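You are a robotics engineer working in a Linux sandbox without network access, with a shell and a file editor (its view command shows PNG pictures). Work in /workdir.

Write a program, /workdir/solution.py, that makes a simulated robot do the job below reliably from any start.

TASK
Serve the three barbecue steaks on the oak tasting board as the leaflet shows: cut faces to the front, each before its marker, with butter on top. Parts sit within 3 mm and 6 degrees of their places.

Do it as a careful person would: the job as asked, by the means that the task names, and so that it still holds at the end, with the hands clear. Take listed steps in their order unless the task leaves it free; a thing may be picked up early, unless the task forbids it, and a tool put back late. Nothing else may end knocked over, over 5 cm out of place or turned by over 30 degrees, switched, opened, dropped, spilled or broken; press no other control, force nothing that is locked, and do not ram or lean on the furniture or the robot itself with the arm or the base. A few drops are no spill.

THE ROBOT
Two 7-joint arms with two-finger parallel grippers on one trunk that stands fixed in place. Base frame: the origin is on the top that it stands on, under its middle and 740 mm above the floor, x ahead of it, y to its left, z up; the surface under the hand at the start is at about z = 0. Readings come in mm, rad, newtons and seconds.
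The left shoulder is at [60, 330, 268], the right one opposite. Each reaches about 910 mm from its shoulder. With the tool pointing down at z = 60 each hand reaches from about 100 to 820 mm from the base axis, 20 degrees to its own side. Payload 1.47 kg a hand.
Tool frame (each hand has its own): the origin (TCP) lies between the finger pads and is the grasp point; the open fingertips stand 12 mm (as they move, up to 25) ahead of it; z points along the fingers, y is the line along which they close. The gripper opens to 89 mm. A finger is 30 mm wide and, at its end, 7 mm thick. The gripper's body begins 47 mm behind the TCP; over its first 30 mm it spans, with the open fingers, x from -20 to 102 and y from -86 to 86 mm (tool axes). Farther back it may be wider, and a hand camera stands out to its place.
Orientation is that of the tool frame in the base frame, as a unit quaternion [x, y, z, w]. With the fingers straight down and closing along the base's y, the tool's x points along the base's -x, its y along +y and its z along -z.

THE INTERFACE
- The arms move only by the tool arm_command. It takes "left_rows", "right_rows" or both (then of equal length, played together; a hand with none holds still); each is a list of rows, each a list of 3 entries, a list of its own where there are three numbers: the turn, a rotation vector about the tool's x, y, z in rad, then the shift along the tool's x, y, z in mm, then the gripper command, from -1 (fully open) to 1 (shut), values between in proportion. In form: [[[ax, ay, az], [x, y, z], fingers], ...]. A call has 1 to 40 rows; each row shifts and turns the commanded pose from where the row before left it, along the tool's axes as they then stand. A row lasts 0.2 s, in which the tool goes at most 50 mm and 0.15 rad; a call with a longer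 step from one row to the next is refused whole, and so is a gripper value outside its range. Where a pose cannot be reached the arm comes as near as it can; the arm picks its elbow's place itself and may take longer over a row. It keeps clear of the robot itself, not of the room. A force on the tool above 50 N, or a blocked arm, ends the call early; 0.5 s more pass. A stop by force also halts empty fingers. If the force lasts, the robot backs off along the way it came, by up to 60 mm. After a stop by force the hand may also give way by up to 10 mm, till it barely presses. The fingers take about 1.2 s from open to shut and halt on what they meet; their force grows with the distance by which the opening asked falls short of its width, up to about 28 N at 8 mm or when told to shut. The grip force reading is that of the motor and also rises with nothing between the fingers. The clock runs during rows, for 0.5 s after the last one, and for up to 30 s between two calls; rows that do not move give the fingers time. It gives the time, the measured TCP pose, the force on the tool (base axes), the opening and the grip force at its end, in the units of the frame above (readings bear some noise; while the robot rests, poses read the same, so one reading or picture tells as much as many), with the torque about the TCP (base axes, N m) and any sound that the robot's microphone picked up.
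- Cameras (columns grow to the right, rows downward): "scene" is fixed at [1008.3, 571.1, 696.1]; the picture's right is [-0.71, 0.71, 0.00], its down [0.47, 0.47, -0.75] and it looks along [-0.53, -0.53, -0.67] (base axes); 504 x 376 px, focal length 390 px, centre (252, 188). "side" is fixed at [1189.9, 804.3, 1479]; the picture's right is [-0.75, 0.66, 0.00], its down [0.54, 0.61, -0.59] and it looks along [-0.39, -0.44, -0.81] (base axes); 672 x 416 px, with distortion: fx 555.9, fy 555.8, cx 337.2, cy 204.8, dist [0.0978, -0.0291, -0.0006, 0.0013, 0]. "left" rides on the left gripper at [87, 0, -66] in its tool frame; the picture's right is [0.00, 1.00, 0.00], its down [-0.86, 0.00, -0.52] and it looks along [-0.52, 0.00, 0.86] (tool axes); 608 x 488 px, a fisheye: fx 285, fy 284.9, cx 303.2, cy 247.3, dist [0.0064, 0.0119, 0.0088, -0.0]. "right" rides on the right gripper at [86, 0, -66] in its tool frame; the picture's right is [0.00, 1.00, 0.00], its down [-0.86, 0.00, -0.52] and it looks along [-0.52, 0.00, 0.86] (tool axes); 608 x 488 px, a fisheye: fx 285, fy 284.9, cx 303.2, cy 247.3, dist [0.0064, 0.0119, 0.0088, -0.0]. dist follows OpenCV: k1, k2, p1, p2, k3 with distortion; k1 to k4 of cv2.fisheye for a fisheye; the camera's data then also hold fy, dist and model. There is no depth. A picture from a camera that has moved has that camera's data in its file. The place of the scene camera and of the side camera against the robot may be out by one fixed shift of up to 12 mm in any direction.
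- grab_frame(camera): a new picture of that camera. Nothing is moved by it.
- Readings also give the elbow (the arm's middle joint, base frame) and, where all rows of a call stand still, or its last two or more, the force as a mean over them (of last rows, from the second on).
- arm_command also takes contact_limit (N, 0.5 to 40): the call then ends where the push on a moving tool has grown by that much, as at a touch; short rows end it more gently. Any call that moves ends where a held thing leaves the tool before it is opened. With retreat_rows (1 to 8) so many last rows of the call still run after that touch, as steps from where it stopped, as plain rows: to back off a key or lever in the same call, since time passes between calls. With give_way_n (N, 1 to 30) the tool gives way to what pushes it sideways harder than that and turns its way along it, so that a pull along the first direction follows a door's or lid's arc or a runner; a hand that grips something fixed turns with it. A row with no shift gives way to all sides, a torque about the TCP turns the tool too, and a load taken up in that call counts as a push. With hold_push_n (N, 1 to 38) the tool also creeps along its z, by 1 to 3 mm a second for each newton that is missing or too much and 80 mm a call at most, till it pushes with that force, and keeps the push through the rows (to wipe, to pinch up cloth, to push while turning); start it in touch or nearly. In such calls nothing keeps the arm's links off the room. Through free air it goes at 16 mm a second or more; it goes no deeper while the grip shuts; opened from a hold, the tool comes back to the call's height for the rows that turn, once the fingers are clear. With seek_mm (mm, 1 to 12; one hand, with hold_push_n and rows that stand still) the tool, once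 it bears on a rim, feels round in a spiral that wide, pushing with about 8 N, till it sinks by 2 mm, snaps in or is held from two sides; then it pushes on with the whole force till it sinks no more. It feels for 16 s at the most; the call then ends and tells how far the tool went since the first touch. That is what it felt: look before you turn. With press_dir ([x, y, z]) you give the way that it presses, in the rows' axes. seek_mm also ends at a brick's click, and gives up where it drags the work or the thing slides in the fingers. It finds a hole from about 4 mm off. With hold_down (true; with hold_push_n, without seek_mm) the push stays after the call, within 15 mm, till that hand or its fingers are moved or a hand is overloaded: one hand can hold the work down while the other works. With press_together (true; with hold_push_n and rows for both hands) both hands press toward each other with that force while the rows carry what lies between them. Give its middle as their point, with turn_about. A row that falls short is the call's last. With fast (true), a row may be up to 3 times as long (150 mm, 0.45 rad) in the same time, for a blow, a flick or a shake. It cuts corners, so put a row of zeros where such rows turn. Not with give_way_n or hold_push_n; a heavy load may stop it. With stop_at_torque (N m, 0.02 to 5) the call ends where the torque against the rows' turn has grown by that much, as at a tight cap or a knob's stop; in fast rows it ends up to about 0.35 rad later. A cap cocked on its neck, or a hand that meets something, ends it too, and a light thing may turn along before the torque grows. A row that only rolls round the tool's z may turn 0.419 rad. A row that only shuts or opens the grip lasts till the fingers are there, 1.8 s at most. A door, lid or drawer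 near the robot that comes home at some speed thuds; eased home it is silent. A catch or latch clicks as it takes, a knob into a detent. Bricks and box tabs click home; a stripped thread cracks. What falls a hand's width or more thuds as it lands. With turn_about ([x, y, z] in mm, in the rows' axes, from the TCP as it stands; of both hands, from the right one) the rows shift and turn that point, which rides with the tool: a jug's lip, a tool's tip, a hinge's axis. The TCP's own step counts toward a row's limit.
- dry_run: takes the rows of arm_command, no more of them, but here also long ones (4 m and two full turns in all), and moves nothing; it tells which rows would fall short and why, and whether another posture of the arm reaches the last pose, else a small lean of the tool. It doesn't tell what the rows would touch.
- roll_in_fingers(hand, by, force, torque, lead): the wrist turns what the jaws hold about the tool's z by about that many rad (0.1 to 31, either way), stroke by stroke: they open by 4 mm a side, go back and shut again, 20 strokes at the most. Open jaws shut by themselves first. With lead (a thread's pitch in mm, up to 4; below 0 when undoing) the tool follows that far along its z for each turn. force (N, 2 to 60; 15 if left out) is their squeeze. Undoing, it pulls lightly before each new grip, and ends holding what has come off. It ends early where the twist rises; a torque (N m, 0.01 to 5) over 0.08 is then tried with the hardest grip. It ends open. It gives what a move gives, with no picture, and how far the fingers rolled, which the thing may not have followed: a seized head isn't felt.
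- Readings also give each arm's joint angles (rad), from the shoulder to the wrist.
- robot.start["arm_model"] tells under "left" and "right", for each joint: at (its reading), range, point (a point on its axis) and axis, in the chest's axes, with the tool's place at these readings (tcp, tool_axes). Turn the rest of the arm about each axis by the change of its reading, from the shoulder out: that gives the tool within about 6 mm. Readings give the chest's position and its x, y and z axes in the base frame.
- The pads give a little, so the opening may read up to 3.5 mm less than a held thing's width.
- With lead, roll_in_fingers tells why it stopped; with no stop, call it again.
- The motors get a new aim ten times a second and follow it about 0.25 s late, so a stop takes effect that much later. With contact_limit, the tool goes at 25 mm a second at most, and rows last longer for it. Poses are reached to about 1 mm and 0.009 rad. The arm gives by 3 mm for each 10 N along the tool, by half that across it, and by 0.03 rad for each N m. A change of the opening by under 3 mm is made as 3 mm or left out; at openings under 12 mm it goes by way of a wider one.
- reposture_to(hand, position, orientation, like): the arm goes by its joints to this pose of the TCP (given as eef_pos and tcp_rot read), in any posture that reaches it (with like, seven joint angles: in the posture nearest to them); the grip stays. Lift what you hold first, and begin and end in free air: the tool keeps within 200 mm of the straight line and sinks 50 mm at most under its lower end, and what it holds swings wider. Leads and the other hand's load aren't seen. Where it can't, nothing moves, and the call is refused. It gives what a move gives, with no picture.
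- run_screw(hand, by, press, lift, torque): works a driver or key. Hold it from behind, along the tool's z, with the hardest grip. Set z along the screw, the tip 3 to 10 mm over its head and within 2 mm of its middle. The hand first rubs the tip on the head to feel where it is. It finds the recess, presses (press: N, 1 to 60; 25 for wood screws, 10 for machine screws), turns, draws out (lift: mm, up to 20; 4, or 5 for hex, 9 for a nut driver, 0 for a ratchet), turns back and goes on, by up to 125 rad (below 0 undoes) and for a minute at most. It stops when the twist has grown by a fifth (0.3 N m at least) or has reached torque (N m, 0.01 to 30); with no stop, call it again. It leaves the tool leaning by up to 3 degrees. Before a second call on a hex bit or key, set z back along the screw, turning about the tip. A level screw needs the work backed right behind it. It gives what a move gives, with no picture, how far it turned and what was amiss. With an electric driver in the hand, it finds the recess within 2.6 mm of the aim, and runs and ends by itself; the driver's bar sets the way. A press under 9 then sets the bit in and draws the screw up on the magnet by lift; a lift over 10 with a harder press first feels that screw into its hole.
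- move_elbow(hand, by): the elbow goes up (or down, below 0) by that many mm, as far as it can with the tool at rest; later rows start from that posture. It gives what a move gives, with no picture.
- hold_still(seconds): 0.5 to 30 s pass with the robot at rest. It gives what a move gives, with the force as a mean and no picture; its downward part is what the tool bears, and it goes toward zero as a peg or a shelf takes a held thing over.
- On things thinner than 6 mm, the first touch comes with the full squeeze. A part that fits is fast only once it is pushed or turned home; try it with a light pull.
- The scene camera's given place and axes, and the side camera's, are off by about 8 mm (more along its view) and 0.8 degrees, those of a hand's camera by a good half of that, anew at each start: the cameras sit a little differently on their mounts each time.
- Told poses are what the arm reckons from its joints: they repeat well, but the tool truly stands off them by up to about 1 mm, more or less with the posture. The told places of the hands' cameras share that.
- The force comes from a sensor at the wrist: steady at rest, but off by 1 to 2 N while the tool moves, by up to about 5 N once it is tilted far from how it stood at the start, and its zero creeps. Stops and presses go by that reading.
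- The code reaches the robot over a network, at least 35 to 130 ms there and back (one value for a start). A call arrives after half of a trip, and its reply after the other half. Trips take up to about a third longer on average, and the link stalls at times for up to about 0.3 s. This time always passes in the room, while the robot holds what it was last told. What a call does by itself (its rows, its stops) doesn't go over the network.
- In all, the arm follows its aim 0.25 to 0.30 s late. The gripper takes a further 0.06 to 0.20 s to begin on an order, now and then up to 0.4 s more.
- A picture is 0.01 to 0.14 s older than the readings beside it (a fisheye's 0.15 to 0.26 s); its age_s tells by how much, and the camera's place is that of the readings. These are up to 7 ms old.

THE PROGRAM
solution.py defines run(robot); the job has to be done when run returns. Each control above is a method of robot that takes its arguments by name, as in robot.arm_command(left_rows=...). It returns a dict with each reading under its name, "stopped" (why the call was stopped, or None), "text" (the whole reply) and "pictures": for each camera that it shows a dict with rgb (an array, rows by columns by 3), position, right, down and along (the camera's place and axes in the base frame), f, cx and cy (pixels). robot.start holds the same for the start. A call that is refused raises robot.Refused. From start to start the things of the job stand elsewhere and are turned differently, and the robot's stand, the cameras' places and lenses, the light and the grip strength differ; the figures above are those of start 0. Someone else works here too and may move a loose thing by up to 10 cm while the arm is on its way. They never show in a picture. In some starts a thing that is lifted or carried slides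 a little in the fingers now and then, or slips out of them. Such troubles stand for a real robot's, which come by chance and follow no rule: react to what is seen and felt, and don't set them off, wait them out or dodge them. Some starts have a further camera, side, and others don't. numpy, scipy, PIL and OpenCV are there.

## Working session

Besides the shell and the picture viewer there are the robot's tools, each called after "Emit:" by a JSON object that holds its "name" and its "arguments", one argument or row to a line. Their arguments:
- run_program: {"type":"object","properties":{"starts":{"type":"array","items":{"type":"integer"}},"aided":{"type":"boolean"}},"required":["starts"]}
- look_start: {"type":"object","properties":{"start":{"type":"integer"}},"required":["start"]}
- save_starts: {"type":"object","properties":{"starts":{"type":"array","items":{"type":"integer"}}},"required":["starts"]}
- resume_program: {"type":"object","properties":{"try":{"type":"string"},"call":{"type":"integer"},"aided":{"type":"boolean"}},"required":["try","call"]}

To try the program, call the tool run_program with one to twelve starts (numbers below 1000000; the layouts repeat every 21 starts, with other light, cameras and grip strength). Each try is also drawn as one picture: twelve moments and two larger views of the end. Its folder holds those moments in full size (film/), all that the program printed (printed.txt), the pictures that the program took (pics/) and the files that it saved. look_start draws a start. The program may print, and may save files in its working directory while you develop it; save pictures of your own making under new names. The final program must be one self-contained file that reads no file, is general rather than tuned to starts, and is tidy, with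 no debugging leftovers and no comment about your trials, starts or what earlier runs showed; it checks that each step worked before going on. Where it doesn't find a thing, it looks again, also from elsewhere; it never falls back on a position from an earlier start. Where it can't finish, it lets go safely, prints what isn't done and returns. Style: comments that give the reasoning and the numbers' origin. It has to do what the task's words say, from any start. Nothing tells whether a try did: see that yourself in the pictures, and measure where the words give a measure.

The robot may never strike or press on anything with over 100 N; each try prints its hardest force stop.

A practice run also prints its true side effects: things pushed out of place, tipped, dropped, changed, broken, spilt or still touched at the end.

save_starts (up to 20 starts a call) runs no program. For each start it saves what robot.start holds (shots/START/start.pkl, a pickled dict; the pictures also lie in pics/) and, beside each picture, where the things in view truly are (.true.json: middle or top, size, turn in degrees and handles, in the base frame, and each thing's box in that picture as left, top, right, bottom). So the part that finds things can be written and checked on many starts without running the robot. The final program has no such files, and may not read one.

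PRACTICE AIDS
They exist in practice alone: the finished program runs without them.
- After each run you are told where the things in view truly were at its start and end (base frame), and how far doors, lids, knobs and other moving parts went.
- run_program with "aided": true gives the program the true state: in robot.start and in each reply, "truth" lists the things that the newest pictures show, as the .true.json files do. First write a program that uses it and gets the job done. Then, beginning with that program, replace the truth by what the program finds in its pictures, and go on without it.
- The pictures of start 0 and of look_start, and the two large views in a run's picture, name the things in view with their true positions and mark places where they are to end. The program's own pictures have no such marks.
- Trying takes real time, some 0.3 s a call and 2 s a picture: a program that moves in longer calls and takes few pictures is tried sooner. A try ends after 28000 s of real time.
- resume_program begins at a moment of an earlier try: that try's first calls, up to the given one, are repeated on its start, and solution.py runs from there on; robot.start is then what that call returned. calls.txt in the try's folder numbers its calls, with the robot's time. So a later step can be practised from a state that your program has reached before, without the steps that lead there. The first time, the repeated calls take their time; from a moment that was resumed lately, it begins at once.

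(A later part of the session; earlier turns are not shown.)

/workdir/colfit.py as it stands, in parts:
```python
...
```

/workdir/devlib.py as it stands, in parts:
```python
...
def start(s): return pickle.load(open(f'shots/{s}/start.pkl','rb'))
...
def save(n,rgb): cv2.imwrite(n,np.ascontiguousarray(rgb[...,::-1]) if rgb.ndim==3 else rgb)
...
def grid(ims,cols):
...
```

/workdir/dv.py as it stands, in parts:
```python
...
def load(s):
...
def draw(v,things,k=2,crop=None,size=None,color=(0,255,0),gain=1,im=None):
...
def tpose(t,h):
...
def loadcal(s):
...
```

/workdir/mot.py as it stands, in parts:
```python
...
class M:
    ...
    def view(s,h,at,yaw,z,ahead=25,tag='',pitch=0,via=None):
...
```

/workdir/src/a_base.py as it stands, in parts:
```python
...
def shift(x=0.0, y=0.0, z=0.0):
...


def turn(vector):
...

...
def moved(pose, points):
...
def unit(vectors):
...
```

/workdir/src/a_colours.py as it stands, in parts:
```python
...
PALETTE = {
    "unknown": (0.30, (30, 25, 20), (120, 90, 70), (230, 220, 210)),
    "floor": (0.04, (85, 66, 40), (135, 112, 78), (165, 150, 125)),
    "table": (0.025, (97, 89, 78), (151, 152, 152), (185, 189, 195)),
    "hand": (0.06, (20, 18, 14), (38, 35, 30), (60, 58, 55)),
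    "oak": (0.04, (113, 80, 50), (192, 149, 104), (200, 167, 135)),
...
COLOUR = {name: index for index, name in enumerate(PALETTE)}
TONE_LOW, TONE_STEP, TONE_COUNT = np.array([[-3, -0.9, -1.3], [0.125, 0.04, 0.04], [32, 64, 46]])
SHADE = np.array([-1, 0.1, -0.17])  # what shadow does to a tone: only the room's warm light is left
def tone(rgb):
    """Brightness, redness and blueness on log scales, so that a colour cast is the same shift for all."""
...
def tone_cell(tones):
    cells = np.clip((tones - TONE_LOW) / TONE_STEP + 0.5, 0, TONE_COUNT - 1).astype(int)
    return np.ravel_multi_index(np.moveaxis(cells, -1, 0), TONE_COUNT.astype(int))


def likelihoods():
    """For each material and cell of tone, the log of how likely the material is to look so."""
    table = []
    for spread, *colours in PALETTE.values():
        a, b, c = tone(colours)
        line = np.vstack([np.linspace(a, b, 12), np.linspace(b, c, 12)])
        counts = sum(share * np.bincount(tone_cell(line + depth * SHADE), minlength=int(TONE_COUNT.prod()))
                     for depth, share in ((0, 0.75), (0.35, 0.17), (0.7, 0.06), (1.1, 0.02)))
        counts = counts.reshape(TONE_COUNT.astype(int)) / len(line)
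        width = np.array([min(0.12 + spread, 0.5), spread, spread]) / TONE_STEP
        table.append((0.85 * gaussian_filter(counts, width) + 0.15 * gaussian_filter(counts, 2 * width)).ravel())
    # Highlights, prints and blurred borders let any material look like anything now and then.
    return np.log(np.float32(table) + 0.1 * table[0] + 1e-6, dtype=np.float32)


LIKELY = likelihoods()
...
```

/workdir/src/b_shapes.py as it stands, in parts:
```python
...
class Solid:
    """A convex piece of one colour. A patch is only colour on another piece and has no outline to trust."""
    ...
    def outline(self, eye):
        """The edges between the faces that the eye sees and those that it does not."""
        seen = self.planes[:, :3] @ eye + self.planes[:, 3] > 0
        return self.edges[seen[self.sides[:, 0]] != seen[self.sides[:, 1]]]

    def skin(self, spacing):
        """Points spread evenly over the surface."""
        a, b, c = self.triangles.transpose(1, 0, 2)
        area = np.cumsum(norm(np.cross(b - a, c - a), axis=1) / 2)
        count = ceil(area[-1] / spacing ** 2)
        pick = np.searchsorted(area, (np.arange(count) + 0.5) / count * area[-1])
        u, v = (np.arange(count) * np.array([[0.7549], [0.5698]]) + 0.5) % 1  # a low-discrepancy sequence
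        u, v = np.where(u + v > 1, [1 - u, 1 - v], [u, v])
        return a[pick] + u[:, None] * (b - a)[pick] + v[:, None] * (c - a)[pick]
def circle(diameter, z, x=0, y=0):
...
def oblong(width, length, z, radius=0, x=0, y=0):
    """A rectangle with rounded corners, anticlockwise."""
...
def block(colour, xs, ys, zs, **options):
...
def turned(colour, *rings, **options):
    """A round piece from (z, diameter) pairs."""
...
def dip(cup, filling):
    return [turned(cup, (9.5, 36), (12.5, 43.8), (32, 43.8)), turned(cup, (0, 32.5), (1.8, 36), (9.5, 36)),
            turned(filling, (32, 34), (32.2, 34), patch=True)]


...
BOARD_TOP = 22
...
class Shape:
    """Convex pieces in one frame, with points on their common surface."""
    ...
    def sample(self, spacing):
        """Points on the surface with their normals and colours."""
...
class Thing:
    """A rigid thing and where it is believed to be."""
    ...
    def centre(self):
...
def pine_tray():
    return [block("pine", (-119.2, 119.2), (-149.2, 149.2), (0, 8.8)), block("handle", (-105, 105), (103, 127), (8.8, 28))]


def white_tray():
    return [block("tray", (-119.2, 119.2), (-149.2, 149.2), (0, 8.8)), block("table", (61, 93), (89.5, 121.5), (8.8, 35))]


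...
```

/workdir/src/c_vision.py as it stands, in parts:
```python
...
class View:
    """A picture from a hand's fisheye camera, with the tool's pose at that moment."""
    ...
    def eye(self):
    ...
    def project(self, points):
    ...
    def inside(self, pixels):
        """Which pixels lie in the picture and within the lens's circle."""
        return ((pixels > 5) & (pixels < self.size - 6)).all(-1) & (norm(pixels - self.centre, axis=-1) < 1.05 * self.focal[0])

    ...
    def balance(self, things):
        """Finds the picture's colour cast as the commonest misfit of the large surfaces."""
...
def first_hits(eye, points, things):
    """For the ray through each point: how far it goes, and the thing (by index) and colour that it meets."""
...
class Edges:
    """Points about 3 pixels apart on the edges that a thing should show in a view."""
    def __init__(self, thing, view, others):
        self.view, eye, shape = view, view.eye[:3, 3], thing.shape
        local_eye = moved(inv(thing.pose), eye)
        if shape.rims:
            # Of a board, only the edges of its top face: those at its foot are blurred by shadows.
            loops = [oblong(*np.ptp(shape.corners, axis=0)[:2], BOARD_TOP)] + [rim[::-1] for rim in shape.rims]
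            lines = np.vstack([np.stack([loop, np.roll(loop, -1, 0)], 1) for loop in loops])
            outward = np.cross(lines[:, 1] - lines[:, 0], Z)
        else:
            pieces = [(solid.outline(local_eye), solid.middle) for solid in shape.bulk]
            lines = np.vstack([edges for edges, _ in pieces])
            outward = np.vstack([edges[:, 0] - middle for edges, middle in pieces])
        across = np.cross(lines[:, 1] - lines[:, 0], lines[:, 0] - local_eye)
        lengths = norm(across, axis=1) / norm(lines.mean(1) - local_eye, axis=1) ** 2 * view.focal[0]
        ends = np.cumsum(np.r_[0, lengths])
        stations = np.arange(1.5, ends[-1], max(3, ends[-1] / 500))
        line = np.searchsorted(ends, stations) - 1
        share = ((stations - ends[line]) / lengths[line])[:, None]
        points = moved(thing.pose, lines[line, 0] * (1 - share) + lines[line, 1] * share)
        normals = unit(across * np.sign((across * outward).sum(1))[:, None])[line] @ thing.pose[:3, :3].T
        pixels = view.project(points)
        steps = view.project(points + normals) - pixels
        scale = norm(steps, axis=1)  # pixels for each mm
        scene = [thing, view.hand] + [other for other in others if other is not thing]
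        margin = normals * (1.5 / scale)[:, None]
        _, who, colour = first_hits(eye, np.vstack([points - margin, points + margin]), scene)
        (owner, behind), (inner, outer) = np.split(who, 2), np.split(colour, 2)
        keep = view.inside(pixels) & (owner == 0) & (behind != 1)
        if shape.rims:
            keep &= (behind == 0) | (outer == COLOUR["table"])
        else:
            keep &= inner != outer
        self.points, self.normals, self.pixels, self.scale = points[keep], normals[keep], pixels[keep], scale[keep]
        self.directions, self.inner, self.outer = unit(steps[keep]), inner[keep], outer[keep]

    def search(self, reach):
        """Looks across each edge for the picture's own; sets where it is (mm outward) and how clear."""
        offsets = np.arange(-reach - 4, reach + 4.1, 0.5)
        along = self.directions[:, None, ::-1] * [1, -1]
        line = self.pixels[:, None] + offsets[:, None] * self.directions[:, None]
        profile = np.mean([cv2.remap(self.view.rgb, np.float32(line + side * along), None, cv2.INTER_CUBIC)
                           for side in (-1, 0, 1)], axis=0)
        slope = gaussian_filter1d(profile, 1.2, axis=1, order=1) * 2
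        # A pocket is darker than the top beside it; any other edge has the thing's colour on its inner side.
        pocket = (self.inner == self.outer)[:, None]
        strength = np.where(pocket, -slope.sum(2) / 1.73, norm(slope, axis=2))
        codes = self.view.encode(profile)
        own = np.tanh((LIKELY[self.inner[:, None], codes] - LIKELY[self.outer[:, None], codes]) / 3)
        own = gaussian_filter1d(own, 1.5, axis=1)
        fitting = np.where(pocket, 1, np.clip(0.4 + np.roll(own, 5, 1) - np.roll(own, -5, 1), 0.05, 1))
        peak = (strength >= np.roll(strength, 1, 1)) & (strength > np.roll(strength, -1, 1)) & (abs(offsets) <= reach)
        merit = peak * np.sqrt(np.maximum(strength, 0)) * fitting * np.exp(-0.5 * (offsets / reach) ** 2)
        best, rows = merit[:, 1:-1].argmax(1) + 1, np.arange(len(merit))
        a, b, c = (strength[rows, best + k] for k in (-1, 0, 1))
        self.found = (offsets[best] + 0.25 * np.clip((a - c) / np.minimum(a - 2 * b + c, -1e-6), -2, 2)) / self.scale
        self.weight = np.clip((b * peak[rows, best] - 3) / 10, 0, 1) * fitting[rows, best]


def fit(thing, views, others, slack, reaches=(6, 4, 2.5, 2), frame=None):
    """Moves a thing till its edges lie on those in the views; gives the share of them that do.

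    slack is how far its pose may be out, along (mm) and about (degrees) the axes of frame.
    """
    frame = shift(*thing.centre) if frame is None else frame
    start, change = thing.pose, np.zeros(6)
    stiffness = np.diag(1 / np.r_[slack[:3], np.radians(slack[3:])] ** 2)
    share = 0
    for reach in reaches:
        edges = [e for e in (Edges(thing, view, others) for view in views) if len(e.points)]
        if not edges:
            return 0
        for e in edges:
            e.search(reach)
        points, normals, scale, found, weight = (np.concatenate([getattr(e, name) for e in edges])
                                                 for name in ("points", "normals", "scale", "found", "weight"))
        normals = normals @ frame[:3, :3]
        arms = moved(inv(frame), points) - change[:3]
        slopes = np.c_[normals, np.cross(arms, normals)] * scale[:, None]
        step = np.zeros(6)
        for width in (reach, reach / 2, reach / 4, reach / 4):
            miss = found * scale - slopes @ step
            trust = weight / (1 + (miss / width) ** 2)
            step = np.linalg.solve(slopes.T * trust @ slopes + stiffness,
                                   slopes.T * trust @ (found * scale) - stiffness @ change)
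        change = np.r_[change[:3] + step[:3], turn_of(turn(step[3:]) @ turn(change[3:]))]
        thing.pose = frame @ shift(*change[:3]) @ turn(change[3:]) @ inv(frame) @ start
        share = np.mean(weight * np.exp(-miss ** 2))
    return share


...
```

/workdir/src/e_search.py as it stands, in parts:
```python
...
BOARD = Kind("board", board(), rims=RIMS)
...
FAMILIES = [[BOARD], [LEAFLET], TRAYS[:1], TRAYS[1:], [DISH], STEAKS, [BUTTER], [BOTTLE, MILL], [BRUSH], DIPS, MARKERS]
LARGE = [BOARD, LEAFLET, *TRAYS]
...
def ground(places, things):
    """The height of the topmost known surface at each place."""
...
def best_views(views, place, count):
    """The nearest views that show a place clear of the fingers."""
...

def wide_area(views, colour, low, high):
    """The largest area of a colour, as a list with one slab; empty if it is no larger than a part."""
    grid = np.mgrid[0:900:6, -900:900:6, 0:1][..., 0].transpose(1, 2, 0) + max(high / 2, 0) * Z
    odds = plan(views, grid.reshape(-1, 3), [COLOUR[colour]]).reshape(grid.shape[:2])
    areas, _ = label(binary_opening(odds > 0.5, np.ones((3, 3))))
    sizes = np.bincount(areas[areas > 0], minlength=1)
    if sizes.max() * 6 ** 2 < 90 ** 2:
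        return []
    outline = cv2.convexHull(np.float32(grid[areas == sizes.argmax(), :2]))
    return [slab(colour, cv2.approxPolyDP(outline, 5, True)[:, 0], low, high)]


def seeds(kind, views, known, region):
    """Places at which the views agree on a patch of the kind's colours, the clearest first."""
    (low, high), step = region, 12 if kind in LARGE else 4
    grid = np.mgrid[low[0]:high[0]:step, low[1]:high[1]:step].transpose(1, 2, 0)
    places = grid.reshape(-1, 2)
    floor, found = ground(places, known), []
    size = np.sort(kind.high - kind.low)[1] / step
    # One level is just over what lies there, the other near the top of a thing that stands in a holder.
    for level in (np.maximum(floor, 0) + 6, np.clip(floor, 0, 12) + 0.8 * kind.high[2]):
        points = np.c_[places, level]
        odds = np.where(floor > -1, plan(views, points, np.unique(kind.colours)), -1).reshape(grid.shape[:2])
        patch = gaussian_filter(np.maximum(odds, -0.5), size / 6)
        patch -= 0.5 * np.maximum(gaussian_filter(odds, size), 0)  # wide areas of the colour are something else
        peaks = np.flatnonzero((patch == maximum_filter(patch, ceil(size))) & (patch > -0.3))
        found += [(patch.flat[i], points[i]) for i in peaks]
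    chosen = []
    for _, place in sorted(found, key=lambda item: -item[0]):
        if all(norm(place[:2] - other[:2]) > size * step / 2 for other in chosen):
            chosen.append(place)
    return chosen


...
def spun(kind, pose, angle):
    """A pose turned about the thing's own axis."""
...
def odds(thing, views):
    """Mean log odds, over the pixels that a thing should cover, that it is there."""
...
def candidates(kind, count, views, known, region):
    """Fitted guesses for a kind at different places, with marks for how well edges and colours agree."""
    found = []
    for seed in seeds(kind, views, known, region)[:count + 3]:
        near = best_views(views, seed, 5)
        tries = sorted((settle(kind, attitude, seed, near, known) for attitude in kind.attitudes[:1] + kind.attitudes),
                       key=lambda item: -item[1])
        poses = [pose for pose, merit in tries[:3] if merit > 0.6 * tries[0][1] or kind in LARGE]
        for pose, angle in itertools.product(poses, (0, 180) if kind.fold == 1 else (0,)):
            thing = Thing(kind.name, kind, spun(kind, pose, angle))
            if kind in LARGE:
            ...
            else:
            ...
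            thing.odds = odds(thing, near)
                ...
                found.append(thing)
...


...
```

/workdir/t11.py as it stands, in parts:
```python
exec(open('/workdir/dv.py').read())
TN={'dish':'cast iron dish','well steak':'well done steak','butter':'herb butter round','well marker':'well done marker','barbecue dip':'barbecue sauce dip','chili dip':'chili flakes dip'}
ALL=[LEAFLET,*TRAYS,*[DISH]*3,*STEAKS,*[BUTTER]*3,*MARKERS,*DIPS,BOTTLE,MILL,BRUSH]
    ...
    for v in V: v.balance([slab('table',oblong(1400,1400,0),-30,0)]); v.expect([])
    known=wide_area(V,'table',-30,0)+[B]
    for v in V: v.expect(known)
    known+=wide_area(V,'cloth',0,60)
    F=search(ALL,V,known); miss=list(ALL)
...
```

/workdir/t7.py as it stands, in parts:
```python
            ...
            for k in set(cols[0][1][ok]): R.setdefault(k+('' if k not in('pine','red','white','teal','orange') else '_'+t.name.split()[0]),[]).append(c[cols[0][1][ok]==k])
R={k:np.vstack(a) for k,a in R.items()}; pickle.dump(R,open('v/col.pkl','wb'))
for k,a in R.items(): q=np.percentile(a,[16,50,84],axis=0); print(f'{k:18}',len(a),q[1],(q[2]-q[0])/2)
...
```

```bash
cd /workdir && python - <<'E'
s=open('/workdir/src/c_vision.py').read()
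s=s.replace('''        self.directions, self.inner, self.outer = unit(steps[keep]), inner[keep], outer[keep]
''','''        self.directions, self.inner, self.outer = unit(steps[keep]), inner[keep], outer[keep]
        self.hidden = np.sum(view.inside(pixels) & (owner > 1))
''')
s=s.replace('''        edges = [e for e in (Edges(thing, view, others) for view in views) if len(e.points)]
''','''        edges = [Edges(thing, view, others) for view in views]
        hidden, edges = sum(e.hidden for e in edges), [e for e in edges if len(e.points)]
''')
s=s.replace("share = np.mean(weight * np.exp(-miss ** 2))","share = np.sum(weight * np.exp(-miss ** 2)) / (len(miss) + hidden / 3 + 10)  # a glimpse proves little")
open('/workdir/src/c_vision.py','w').write(s)
s=open('/workdir/src/e_search.py').read()
a=s.index("        for pose, angle in itertools.product(poses"); b=s.index("    chosen = []\n    for thing in sorted(found")
s=s[:a]+'''        slack = (30, 30, 0.3, 0.1, 0.1, 8) if kind in LARGE else (5, 5, 4, 15, 15, 10)
        for pose in poses:
            rough = Thing(kind.name, kind, pose)
            fit(rough, near, known, slack, (32, 22, 14, 9, 6) if kind in LARGE else (7,))
            for angle in (0, 180) if kind.fold == 1 else (0,):
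                thing = Thing(kind.name, kind, spun(kind, rough.pose, angle))
                thing.share = fit(thing, near, known, slack, (5, 3, 2))
                thing.odds = odds(thing, near)
                thing.mark = thing.share + 0.2 * thing.odds
                if thing.share > 0.25 and thing.mark > (0.35 if kind in LARGE else 0.55) and ground(thing.centre[None], known) > -1:
                    found.append(thing)
'''+s[b:]
s=s.replace('''    areas, _ = label(binary_opening(odds > 0.5, np.ones((3, 3))))
''','''    areas, _ = label(binary_opening(odds > 0.5, np.ones((3, 3))))
''').replace('''def wide_area(views, colour, low, high):''','''def wide_area(views, colour, low, high, border):''').replace('''    outline = cv2.convexHull(np.float32(grid[areas == sizes.argmax(), :2]))
''','''    outline = cv2.convexHull(np.float32(grid[maximum_filter(areas == sizes.argmax(), 1 + border // 3), :2]))
''')
open('/workdir/src/e_search.py','w').write(s)
s=open('t11.py').read().replace("'table',-30,0)+[B]","'table',-30,0,0)+[B]").replace("'cloth',0,60)","'cloth',0,60,18)")
open('t11.py','w').write(s)
E
cat >> dv.py <<'E'
KINDS={k.name:k for f in FAMILIES for k in f}
def loadfound(s):
    V,A,D,B=loadcal(s); B.shape=BOARD; f=pickle.load(open(f'/workdir/v/found{s}.pkl','rb'))
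    T=[Thing(n,Shape([Solid(n,c)]),np.eye(4)) for n,c in f['slabs']]+[B]+[Thing(n,KINDS[n],p) for n,p in f['things']]
    for v in V: v.balance(T)
    return V,A,D,T
E
export OMP_NUM_THREADS=1 OPENBLAS_NUM_THREADS=1; (python t11.py 0 3 5 7 > v/o1.txt 2>&1 &  python t11.py 10 17 18 20 > v/o2.txt 2>&1; wait); cat v/o1.txt v/o2.txt
cat > t12.py <<'E'
exec(open('/workdir/dv.py').read())
ims=[]
for s,n in((7,'medium marker'),(17,'medium marker'),(7,'chili dip'),(7,'barbecue dip'),(5,'well steak'),(18,'bottle'),(17,'bottle')):
    V,A,D,T=loadfound(s); t=[t for t in T if t.name==n][0]
    W=best_views(V,t.centre,5); ims+=[draw(v,[t]+[x for x in T if 'pine' in x.name],5,t,260) for v in W]
save('v/c3_t12.png',grid(ims,5))
E
python t12.py
```

```text
0 39s 3 MISS [] leaf 0.54 1.0 276,17,85 | pine 0.55 1.3 530,-320,90 | whit 0.59 0.5 531,320,90 | bottle 0.54 1.7 347,172 l0 | mill 0.69 1.6 357,385 l0 | brush 0.53 1.9 425,398 l0 | rare marker 0.65 0.4 e1 l1/0 y-2 | medium marker 0.50 1.9 e3 l0/0 y-1
3 41s 3 MISS [] leaf 0.65 1.1 305,-42,87 | pine 0.64 1.2 530,-320,90 | whit 0.58 0.5 542,320,92 | bottle 0.55 1.2 418,222 l1 | mill 0.70 1.6 650,415 l1 | brush 0.62 1.9 434,395 l0
5 39s 3 MISS [] leaf 0.59 0.9 298,-56,93 | pine 0.48 1.3 539,-420,91 | whit 0.50 0.2 530,220,90 | well steak 0.51 1.9 e5 l5/0 y-3 | butter 0.61 2.3 e3 l6/0 y0 | bottle 0.54 1.8 361,72 l0 | mill 0.77 2.0 462,209 l0 | brush 0.58 1.7 425,300 l0 | barbecue dip 0.43 1.6 e5 l3/0 y0 | rare marker 0.51 0.7 e2 l1/0 y-1 | medium marker 0.54 2.2 e7 l2/0 y-5
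7 35s 3 MISS ['rare marker'] leaf 0.63 0.9 280,36,86 | pine 0.43 1.1 532,-329,90 | whit 0.58 0.6 554,309,90 | butter 0.62 2.4 e0 l17/0 y0 | bottle 0.60 1.7 343,279 l1 | mill 0.59 1.8 437,315 l0 | brush 0.52 2.0 450,390 l0 | barbecue dip 0.46 1.2 e4 l3/0 y0 | chili dip 0.41 1.2 e2 l12/0 y0 | horseradish dip 0.54 2.0 e3 l22/19 y0 | medium marker 0.34 1.7 e13 l3/0 y-7 | well marker 0.43 1.7 e4 l0/0 y-1
10 39s 3 MISS [] leaf 0.61 0.8 282,23,87 | pine 0.52 1.2 530,-321,90 | whit 0.73 0.5 530,320,-90 | bottle 0.60 1.7 336,189 l1 | mill 0.73 2.4 307,320 l92 | brush 0.63 1.6 425,400 l0
17 43s 3 MISS ['leaflet'] pine 0.50 1.1 531,-320,90 | whit 0.56 0.4 530,320,90 | bottle 0.64 1.4 297,287 l92 | mill 0.65 1.9 413,343 l0 | brush 0.58 1.9 425,400 l0 | barbecue dip 0.50 1.4 e3 l4/0 y0 | medium marker 0.46 1.8 e7 l1/0 y-2 | well marker 0.27 1.8 e482 l11/0 y6
18 43s 3 MISS [] leaf 0.49 1.1 269,-16,95 | pine 0.60 1.4 530,-321,90 | whit 0.63 0.6 529,319,-90 | butter 0.74 2.5 e1 l9/0 y0 | bottle 0.64 1.2 458,238 l0 | mill 0.67 2.3 300,294 l92 | brush 0.59 1.6 425,399 l0 | chili dip 0.41 1.5 e4 l4/0 y0
20 32s 3 MISS [] leaf 0.70 1.0 280,-9,94 | pine 0.53 1.5 531,-319,90 | whit 0.66 0.6 530,320,-90 | bottle 0.55 1.2 382,233 l1 | mill 0.70 2.6 302,331 l92 | brush 0.57 1.3 425,400 l0 | barbecue dip 0.48 1.5 e3 l3/0 y0 | rare marker 0.68 0.3 e1 l0/0 y-2 | medium marker 0.44 1.7 e6 l0/0 y-2
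```

View /workdir/v/c3_t12.png

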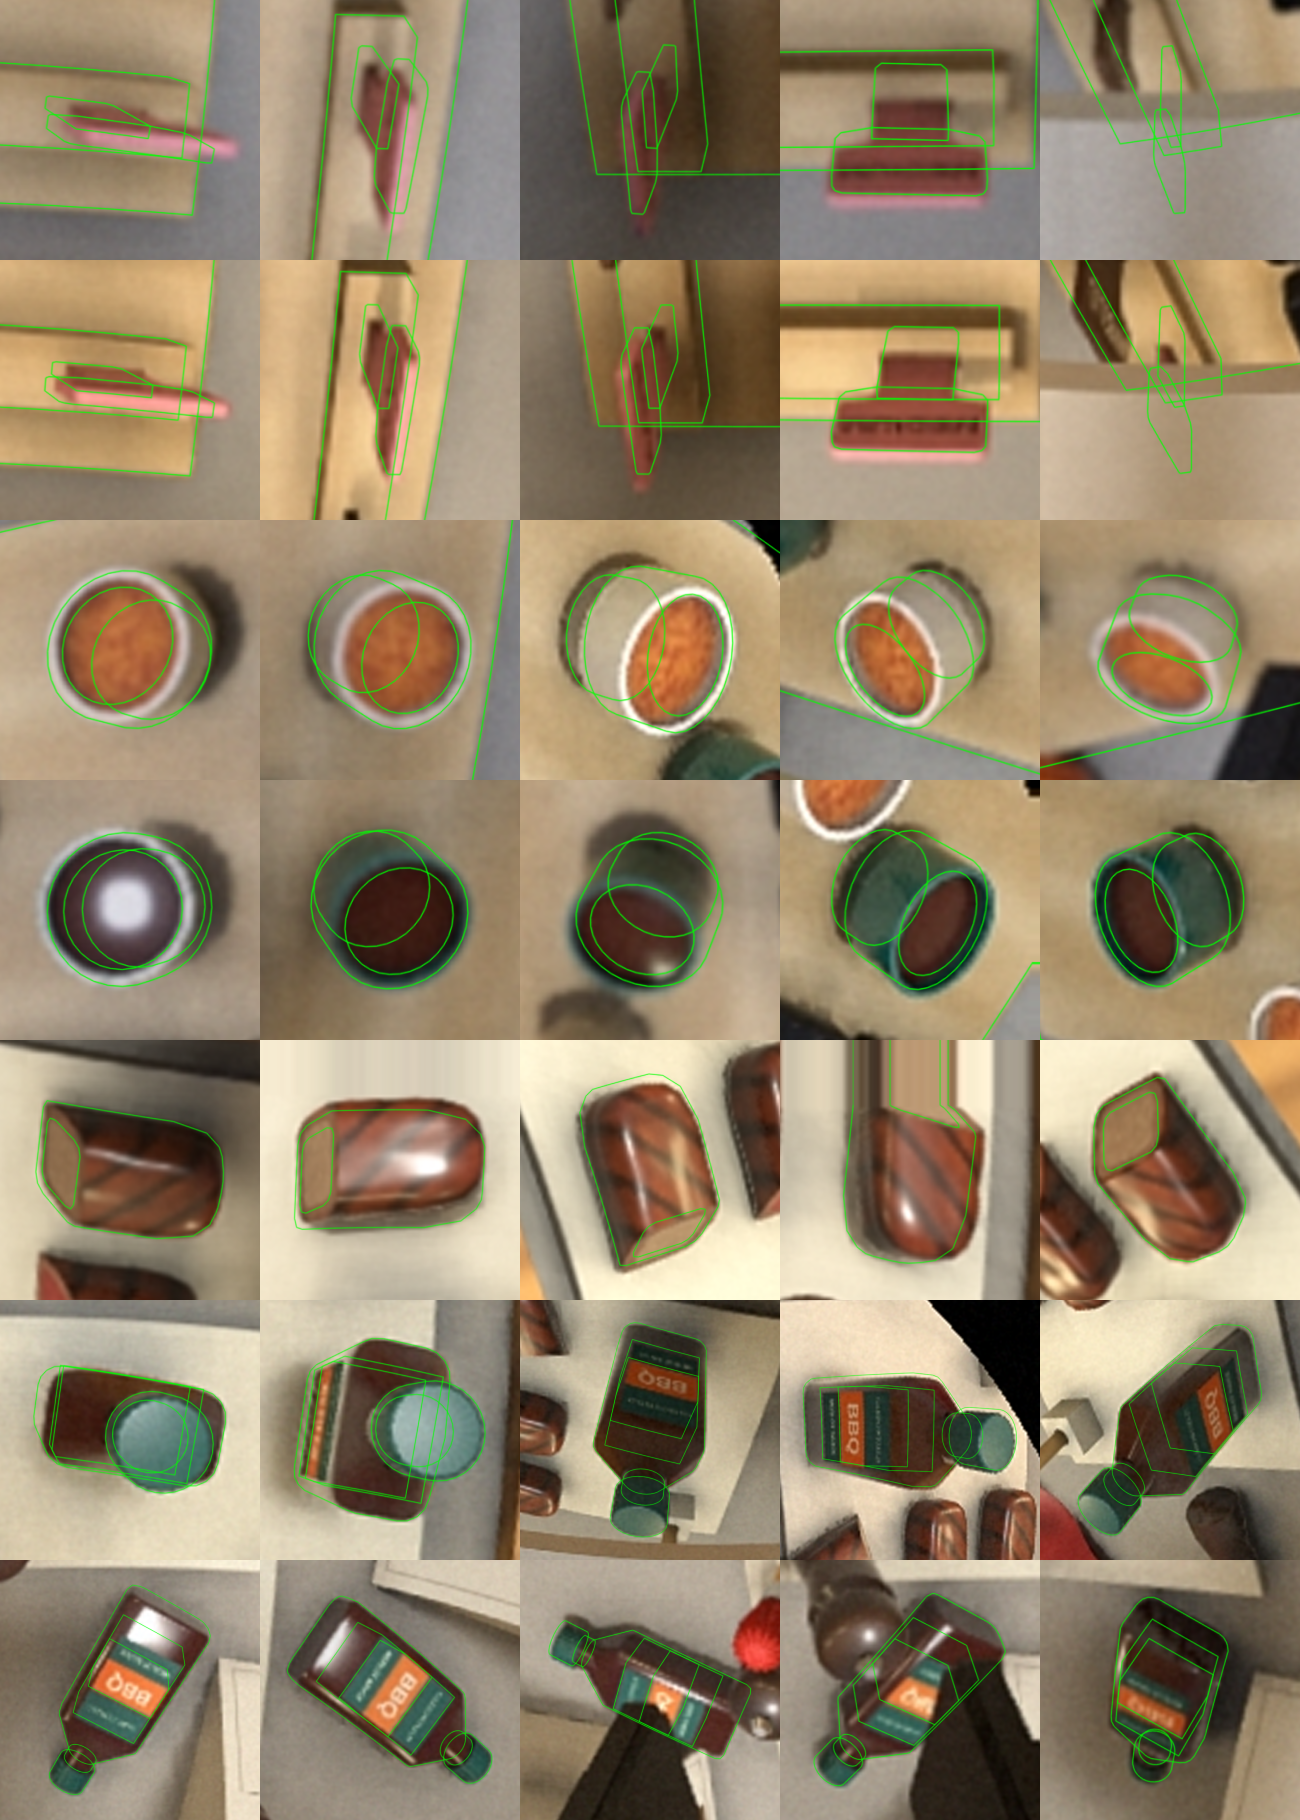

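```bash
cd /workdir && python - <<'E'
s=open('/workdir/src/b_shapes.py').read()
s=s.replace('''        return self.edges[seen[self.sides[:, 0]] != seen[self.sides[:, 1]]]
''','''        return self.edges[seen[self.sides[:, 0]] != seen[self.sides[:, 1]]]

    def creases(self, eye, up):
        """The sharp edges that the eye sees between a top and a wall, and for each the way down the wall."""
        normals = self.planes[self.sides, :3]
        seen = np.sum(normals * unit(eye - self.edges[:, :1]), axis=2).min(1) > 0.15
        rise = (normals[:, 0] - normals[:, 1]) @ up
        sharp = seen & (np.sum(normals[:, 0] * normals[:, 1], axis=1) < 0.3) & (abs(rise) > 0.6)
        return self.edges[sharp], ((normals[:, 1] - normals[:, 0]) * np.sign(rise)[:, None])[sharp]
''')
s=s.replace('block("handle", (-105, 105), (103, 127), (8.8, 28))','block("pine", (-112, 112), (103, 127), (8.8, 30))').replace('block("table", (61, 93)','block("tray", (61, 93)')
open('/workdir/src/b_shapes.py','w').write(s)
s=open('/workdir/src/c_vision.py').read()
a=s.index("        if shape.rims:\n            # Of a board"); b=s.index("        across = np.cross(lines")
s=s[:a]+'''        if shape.rims:
            # Of a board, only the edges of its top face: those at its foot are blurred by shadows.
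            loops = [oblong(*np.ptp(shape.corners, axis=0)[:2], BOARD_TOP)] + [rim[::-1] for rim in shape.rims]
            lines = np.vstack([np.stack([loop, np.roll(loop, -1, 0)], 1) for loop in loops])
            pieces = [(lines, np.cross(lines[:, 1] - lines[:, 0], Z), True)]
        else:
            pieces = [(*solid.creases(local_eye, thing.pose[2, :3]), True) for solid in shape.bulk]
            for solid in shape.bulk:
                lines = solid.outline(local_eye)
                pieces.append((lines, lines[:, 0] - solid.middle, False))
        lines, outward = (np.vstack([piece[k] for piece in pieces]) for k in (0, 1))
        crease = np.repeat([piece[2] for piece in pieces], [len(piece[0]) for piece in pieces])
'''+s[b:]
s=s.replace('''        _, who, colour = first_hits(eye, np.vstack([points - margin, points + margin]), scene)
''','''        depth, who, colour = first_hits(eye, np.vstack([points - margin, points + margin]), scene)
''')
a=s.index("        keep = view.inside(pixels) & (owner == 0)"); b=s.index("        self.points, self.normals, self.pixels")
s=s[:a]+'''        foremost = np.minimum(*np.split(depth, 2)) > norm(points - eye, axis=1) - 6 - 8 / scale
        keep = view.inside(pixels) & (owner == 0) & (behind != 1) & foremost & ((inner != outer) | crease[line])
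'''+s[b:]
s=s.replace('''        # A pocket is darker than the top beside it; any other edge has the thing's colour on its inner side.
        pocket = (self.inner == self.outer)[:, None]
        strength = np.where(pocket,''','''        # A wall is darker than the top beside it; any other edge has the thing's colour on its inner side.
        crease = (self.inner == self.outer)[:, None]
        strength = np.where(crease,''').replace("np.where(pocket, 1,","np.where(crease, 1,")
s=s.replace('''        """Which pixels lie in the picture and within the lens's circle."""
        return ((pixels > 5) & (pixels < self.size - 6)).all(-1) &''','''        """Which pixels lie within the lens's circle and above the gripper's body, which fills the lowest rows."""
        return ((pixels > 5) & (pixels < self.size - [6, 68])).all(-1) &''')
open('/workdir/src/c_vision.py','w').write(s)
s=open('/workdir/src/a_colours.py').read()
a=s.index("        counts = sum(share"); b=s.index("        width = np.array")
s=s[:a]+'''        often = np.r_[np.linspace(0.5, 1.5, 12), np.linspace(1.5, 0.5, 12)] / len(line)
        counts = sum(np.bincount(tone_cell(line + depth * SHADE), share * often, TONE_COUNT.prod())
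                     for depth, share in ((0, 0.62), (0.35, 0.2), (0.7, 0.12), (1.1, 0.06))).reshape(TONE_COUNT)
'''+s[b:]
s=s.replace("TONE_LOW, TONE_STEP, TONE_COUNT = np.array([[-3, -0.9, -1.3], [0.125, 0.04, 0.04], [32, 64, 46]])","TONE_LOW, TONE_STEP, TONE_COUNT = map(np.array, ([-3, -0.9, -1.3], [0.125, 0.04, 0.04], [32, 64, 46]))").replace("TONE_COUNT.astype(int)","TONE_COUNT")
open('/workdir/src/a_colours.py','w').write(s)
E
cat > shapefit.py <<'E'
exec(open('/workdir/dv.py').read())
def shapefit(f,par,inst,reaches=(5,4,3,2,2),prior=5):
    """inst: list of dict(pose,views,others,slack). Alternates pose fits and a linearised parameter step."""
    keys=list(par); p=np.array([par[k] for k in keys],float); p0=p.copy()
    for reach in reaches:
        S=Shape(f(*p)); D=[Shape(f(*(p+.3*e))) for e in np.eye(len(p))]; J=[];r=[];w=[]; n=len(p)+6*len(inst); H=np.zeros((n,n)); H[:len(p),:len(p)]=np.eye(len(p))/prior**2
        for i,I in enumerate(inst):
            t=Thing('x',S,I['pose']); sl=np.r_[I['slack'][:3],np.radians(I['slack'][3:])]; o=len(p)+6*i; H[o:o+6,o:o+6]=np.diag(1/sl**2)
            for v in I['views']:
                e=Edges(t,v,I['others'])
                if not len(e.points): continue
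                e.search(reach); L=moved(inv(t.pose),e.points); N=e.normals@t.pose[:3,:3]; j=np.zeros((len(L),n))
                for k,d in enumerate(D):
                    # displacement of the nearest edge of the changed shape
                    A=np.vstack([s.edges for s in d.bulk]); a,b=A[:,0],A[:,1]; u=np.clip(((L[:,None]-a)*(b-a)).sum(2)/((b-a)**2).sum(1),0,1)
                    q=a+u[...,None]*(b-a)-L[:,None]; m=norm(q,axis=2).argmin(1); j[:,k]=(q[np.arange(len(L)),m]*N).sum(1)/.3
                j[:,o:o+3]=e.normals; j[:,o+3:o+6]=np.cross(e.points-t.centre,e.normals)
                J.append(j*e.scale[:,None]); r.append(e.found*e.scale); w.append(e.weight)
        J,r,w=np.vstack(J),np.concatenate(r),np.concatenate(w); x=np.zeros(n)
        for width in(reach,reach/2,reach/4,reach/4):
            m=r-J@x; tr=w/(1+(m/width)**2); x=np.linalg.solve(J.T*tr@J+H,J.T*tr@r)
        p+=x[:len(p)]
        for i,I in enumerate(inst):
            d=x[len(p)+6*i:][:6]; c=moved(I['pose'],S.middle); I['pose']=shift(*c+d[:3])@turn(d[3:])@shift(*-c)@I['pose']
    print({k:round(float(a),1) for k,a in zip(keys,p)},'share',np.mean(w*np.exp(-m**2)).round(2))
    return Shape(f(*p))
E
cat > t13.py <<'E'
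exec(open('/workdir/shapefit.py').read())
def inst(s,name,n=6):
    V,A,D,T=loadfound(s); t=[t for t in T if t.name==name][0]
    return dict(pose=t.pose,views=best_views(V,t.centre,n),others=[x for x in T if x is not t],slack=(5,5,.02,.01,.01,2))
ims=[]
I=[inst(s,'pine tray') for s in(0,1,3,6,12,16)]
for i in I: i['pose'][2,3]=0
f=lambda w,l,h,a,b,y0,y1,H:[block("pine",(-w/2,w/2),(-l/2,l/2),(0,h)),block("pine",(-a,b),(y0,y1),(h,H))]
S=shapefit(f,dict(w=238.4,l=298.4,h=8.8,a=112,b=112,y0=103,y1=127,H=30),I,(6,5,4,3,2,2))
t=Thing('',S,I[0]['pose']); ims+=[draw(v,[t],3,t,600) for v in I[0]['views'][:3]]
I=[inst(s,'white tray') for s in(0,1,4,6,12,16)]
for i in I: i['pose'][2,3]=0
f=lambda w,l,h,x0,x1,y0,y1,H:[block("tray",(-w/2,w/2),(-l/2,l/2),(0,h)),block("tray",(x0,x1),(y0,y1),(h,H))]
S=shapefit(f,dict(w=238.4,l=298.4,h=8.8,x0=61,x1=93,y0=89,y1=121,H=35),I,(6,5,4,3,2,2))
t=Thing('',S,I[0]['pose']); ims+=[draw(v,[t],3,t,600) for v in I[0]['views'][:3]]
save('v/c3_t13.png',grid(ims,3))
E
python t13.py
```

```text
{'w': 238.6, 'l': 299.0, 'h': 8.4, 'a': 110.0, 'b': 110.1, 'y0': 103.4, 'y1': 134.7, 'H': 24.8} share 0.8
{'w': 239.1, 'l': 299.2, 'h': 8.5, 'x0': 64.1, 'x1': 96.0, 'y0': 89.2, 'y1': 122.2, 'H': 35.0} share 0.81
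```

View /workdir/v/c3_t13.png

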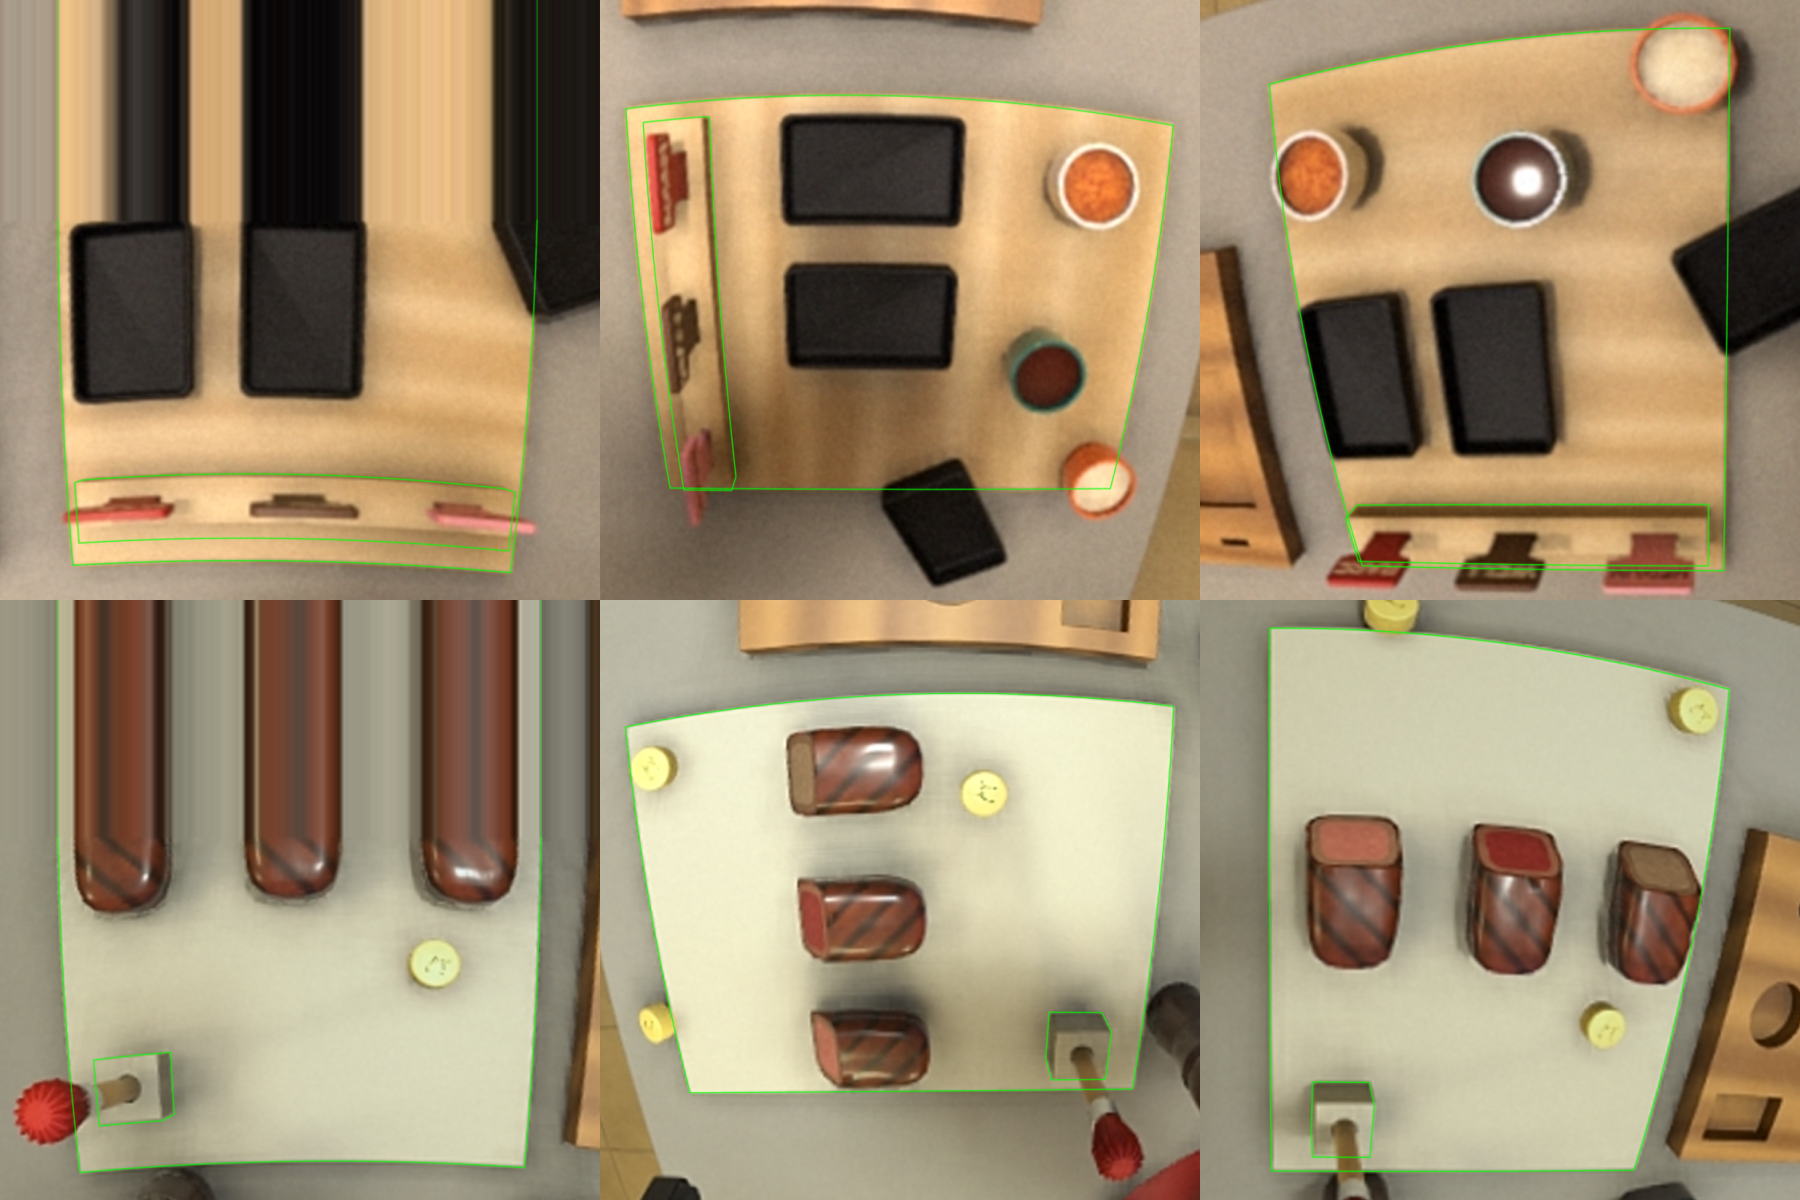

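```bash
cd /workdir && df -h . | tail -1 && du -sh runs && ls runs/010_start20/pics | head -5 && cat runs/010_start20/calls.txt | head -8 && python - <<'E'
s=open('/workdir/src/b_shapes.py').read()
s=s.replace('block("pine", (-112, 112), (103, 127), (8.8, 30))','block("pine", (-110, 110), (103.3, 126.7), (8.8, 25))').replace('block("tray", (61, 93), (89.5, 121.5), (8.8, 35))','block("tray", (64, 96), (89, 121), (8.8, 35))').replace("119.2","119.4").replace("149.2","149.5")
s=s.replace("turned(filling, (32, 34), (32.2, 34), patch=True)","turned(filling, (32, 36), (32.2, 36), patch=True)")
open('/workdir/src/b_shapes.py','w').write(s)
E
cat > t14.py <<'E'
exec(open('/workdir/dv.py').read())
R={}
for s in (0,3,5,7,10,17,18,20,1,4,12,13,14,15,16):
    V,A,D,T=loadfound(s); tr={t['name']:t for t in D['truth']}
    for t in T:
        if 'marker' in t.name:
            x=tr[t.name.replace('well','well done')]; t.pose=tpose(x,64)
    for t in T:
        if t.shape in LARGE or t.name in('table','cloth'): continue
        for v in best_views(V,t.centre,4):
            P=moved(t.pose,t.shape.sample(3)[0]); px=v.project(P); P=P[v.inside(px)]
            if not len(P): continue
            e=v.eye; S=[t]+[x for x in T if x is not t]+[v.hand]; cols=[first_hits(e[:3,3],P+d,S) for d in(0,1.2*e[:3,0],-1.2*e[:3,0],1.2*e[:3,1],-1.2*e[:3,1])]
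            ok=(cols[0][1]==0)&np.all([x[2]==cols[0][2] for x in cols],0); px=v.project(P[ok]).round().astype(int); c=tone(v.rgb[px[:,1],px[:,0]])-v.cast
            for k in set(cols[0][2][ok]): R.setdefault(list(PALETTE)[k],[]).append(c[cols[0][2][ok]==k])
R={k:np.vstack(a) for k,a in R.items()}; pickle.dump(R,open('v/col.pkl','wb'))
E
python t14.py && python colfit.py v/col.pkl
```

```text
/dev/vda        252G  2.3G   79G   3% /
707M	runs
000_left.json
000_left.png
000_right.json
000_right.png
000_scene.json
1 1.2 s arm_command
2 5.0 s reposture_to
3 6.2 s arm_command
4 9.8 s reposture_to
5 12.6 s arm_command
6 13.7 s hold_still
7 13.7 s grab_frame
8 17.2 s arm_command
    "iron": (0.060, (12, 10, 9), (29, 29, 31), (50, 52, 58)), 244799
    "crust": (0.084, (85, 46, 32), (101, 69, 57), (121, 104, 102)), 126314
    "rare": (0.027, (134, 46, 43), (140, 63, 59), (139, 75, 68)), 4417
    "medium": (0.025, (169, 101, 89), (180, 114, 102), (181, 125, 113)), 5012
    "well": (0.021, (137, 108, 83), (140, 115, 94), (141, 119, 102)), 4476
    "butter": (0.042, (147, 132, 71), (228, 226, 152), (220, 233, 184)), 23860
    "sauce": (0.058, (62, 35, 27), (59, 48, 45), (123, 121, 121)), 57169
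    "label": (0.102, (56, 55, 47), (41, 61, 54), (49, 93, 93)), 11834
    "orange": (0.073, (150, 69, 30), (152, 91, 61), (177, 137, 120)), 26313
    "teal": (0.080, (55, 67, 62), (61, 96, 97), (48, 102, 106)), 13030
    "walnut": (0.059, (58, 42, 33), (64, 53, 48), (94, 89, 86)), 77200
    "handle": (0.036, (127, 98, 57), (109, 87, 58), (121, 107, 86)), 7783
    "bristle": (0.093, (98, 20, 12), (127, 36, 30), (156, 61, 56)), 12056
    "white": (0.037, (133, 116, 88), (177, 166, 150), (239, 237, 236)), 20597
    "green": (0.081, (96, 89, 67), (80, 88, 71), (64, 91, 82)), 17775
    "barbecue": (0.069, (71, 32, 23), (74, 42, 33), (107, 103, 107)), 13812
    "chili": (0.037, (162, 102, 71), (201, 118, 68), (198, 111, 57)), 13523
    "cream": (0.018, (184, 158, 137), (216, 207, 187), (229, 225, 208)), 12784
    "red": (0.099, (99, 30, 20), (131, 62, 47), (149, 104, 83)), 19872
    "pink": (0.039, (105, 58, 46), (133, 77, 67), (205, 138, 145)), 22780
    "brown": (0.042, (55, 37, 20), (86, 67, 47), (130, 109, 94)), 21801
```

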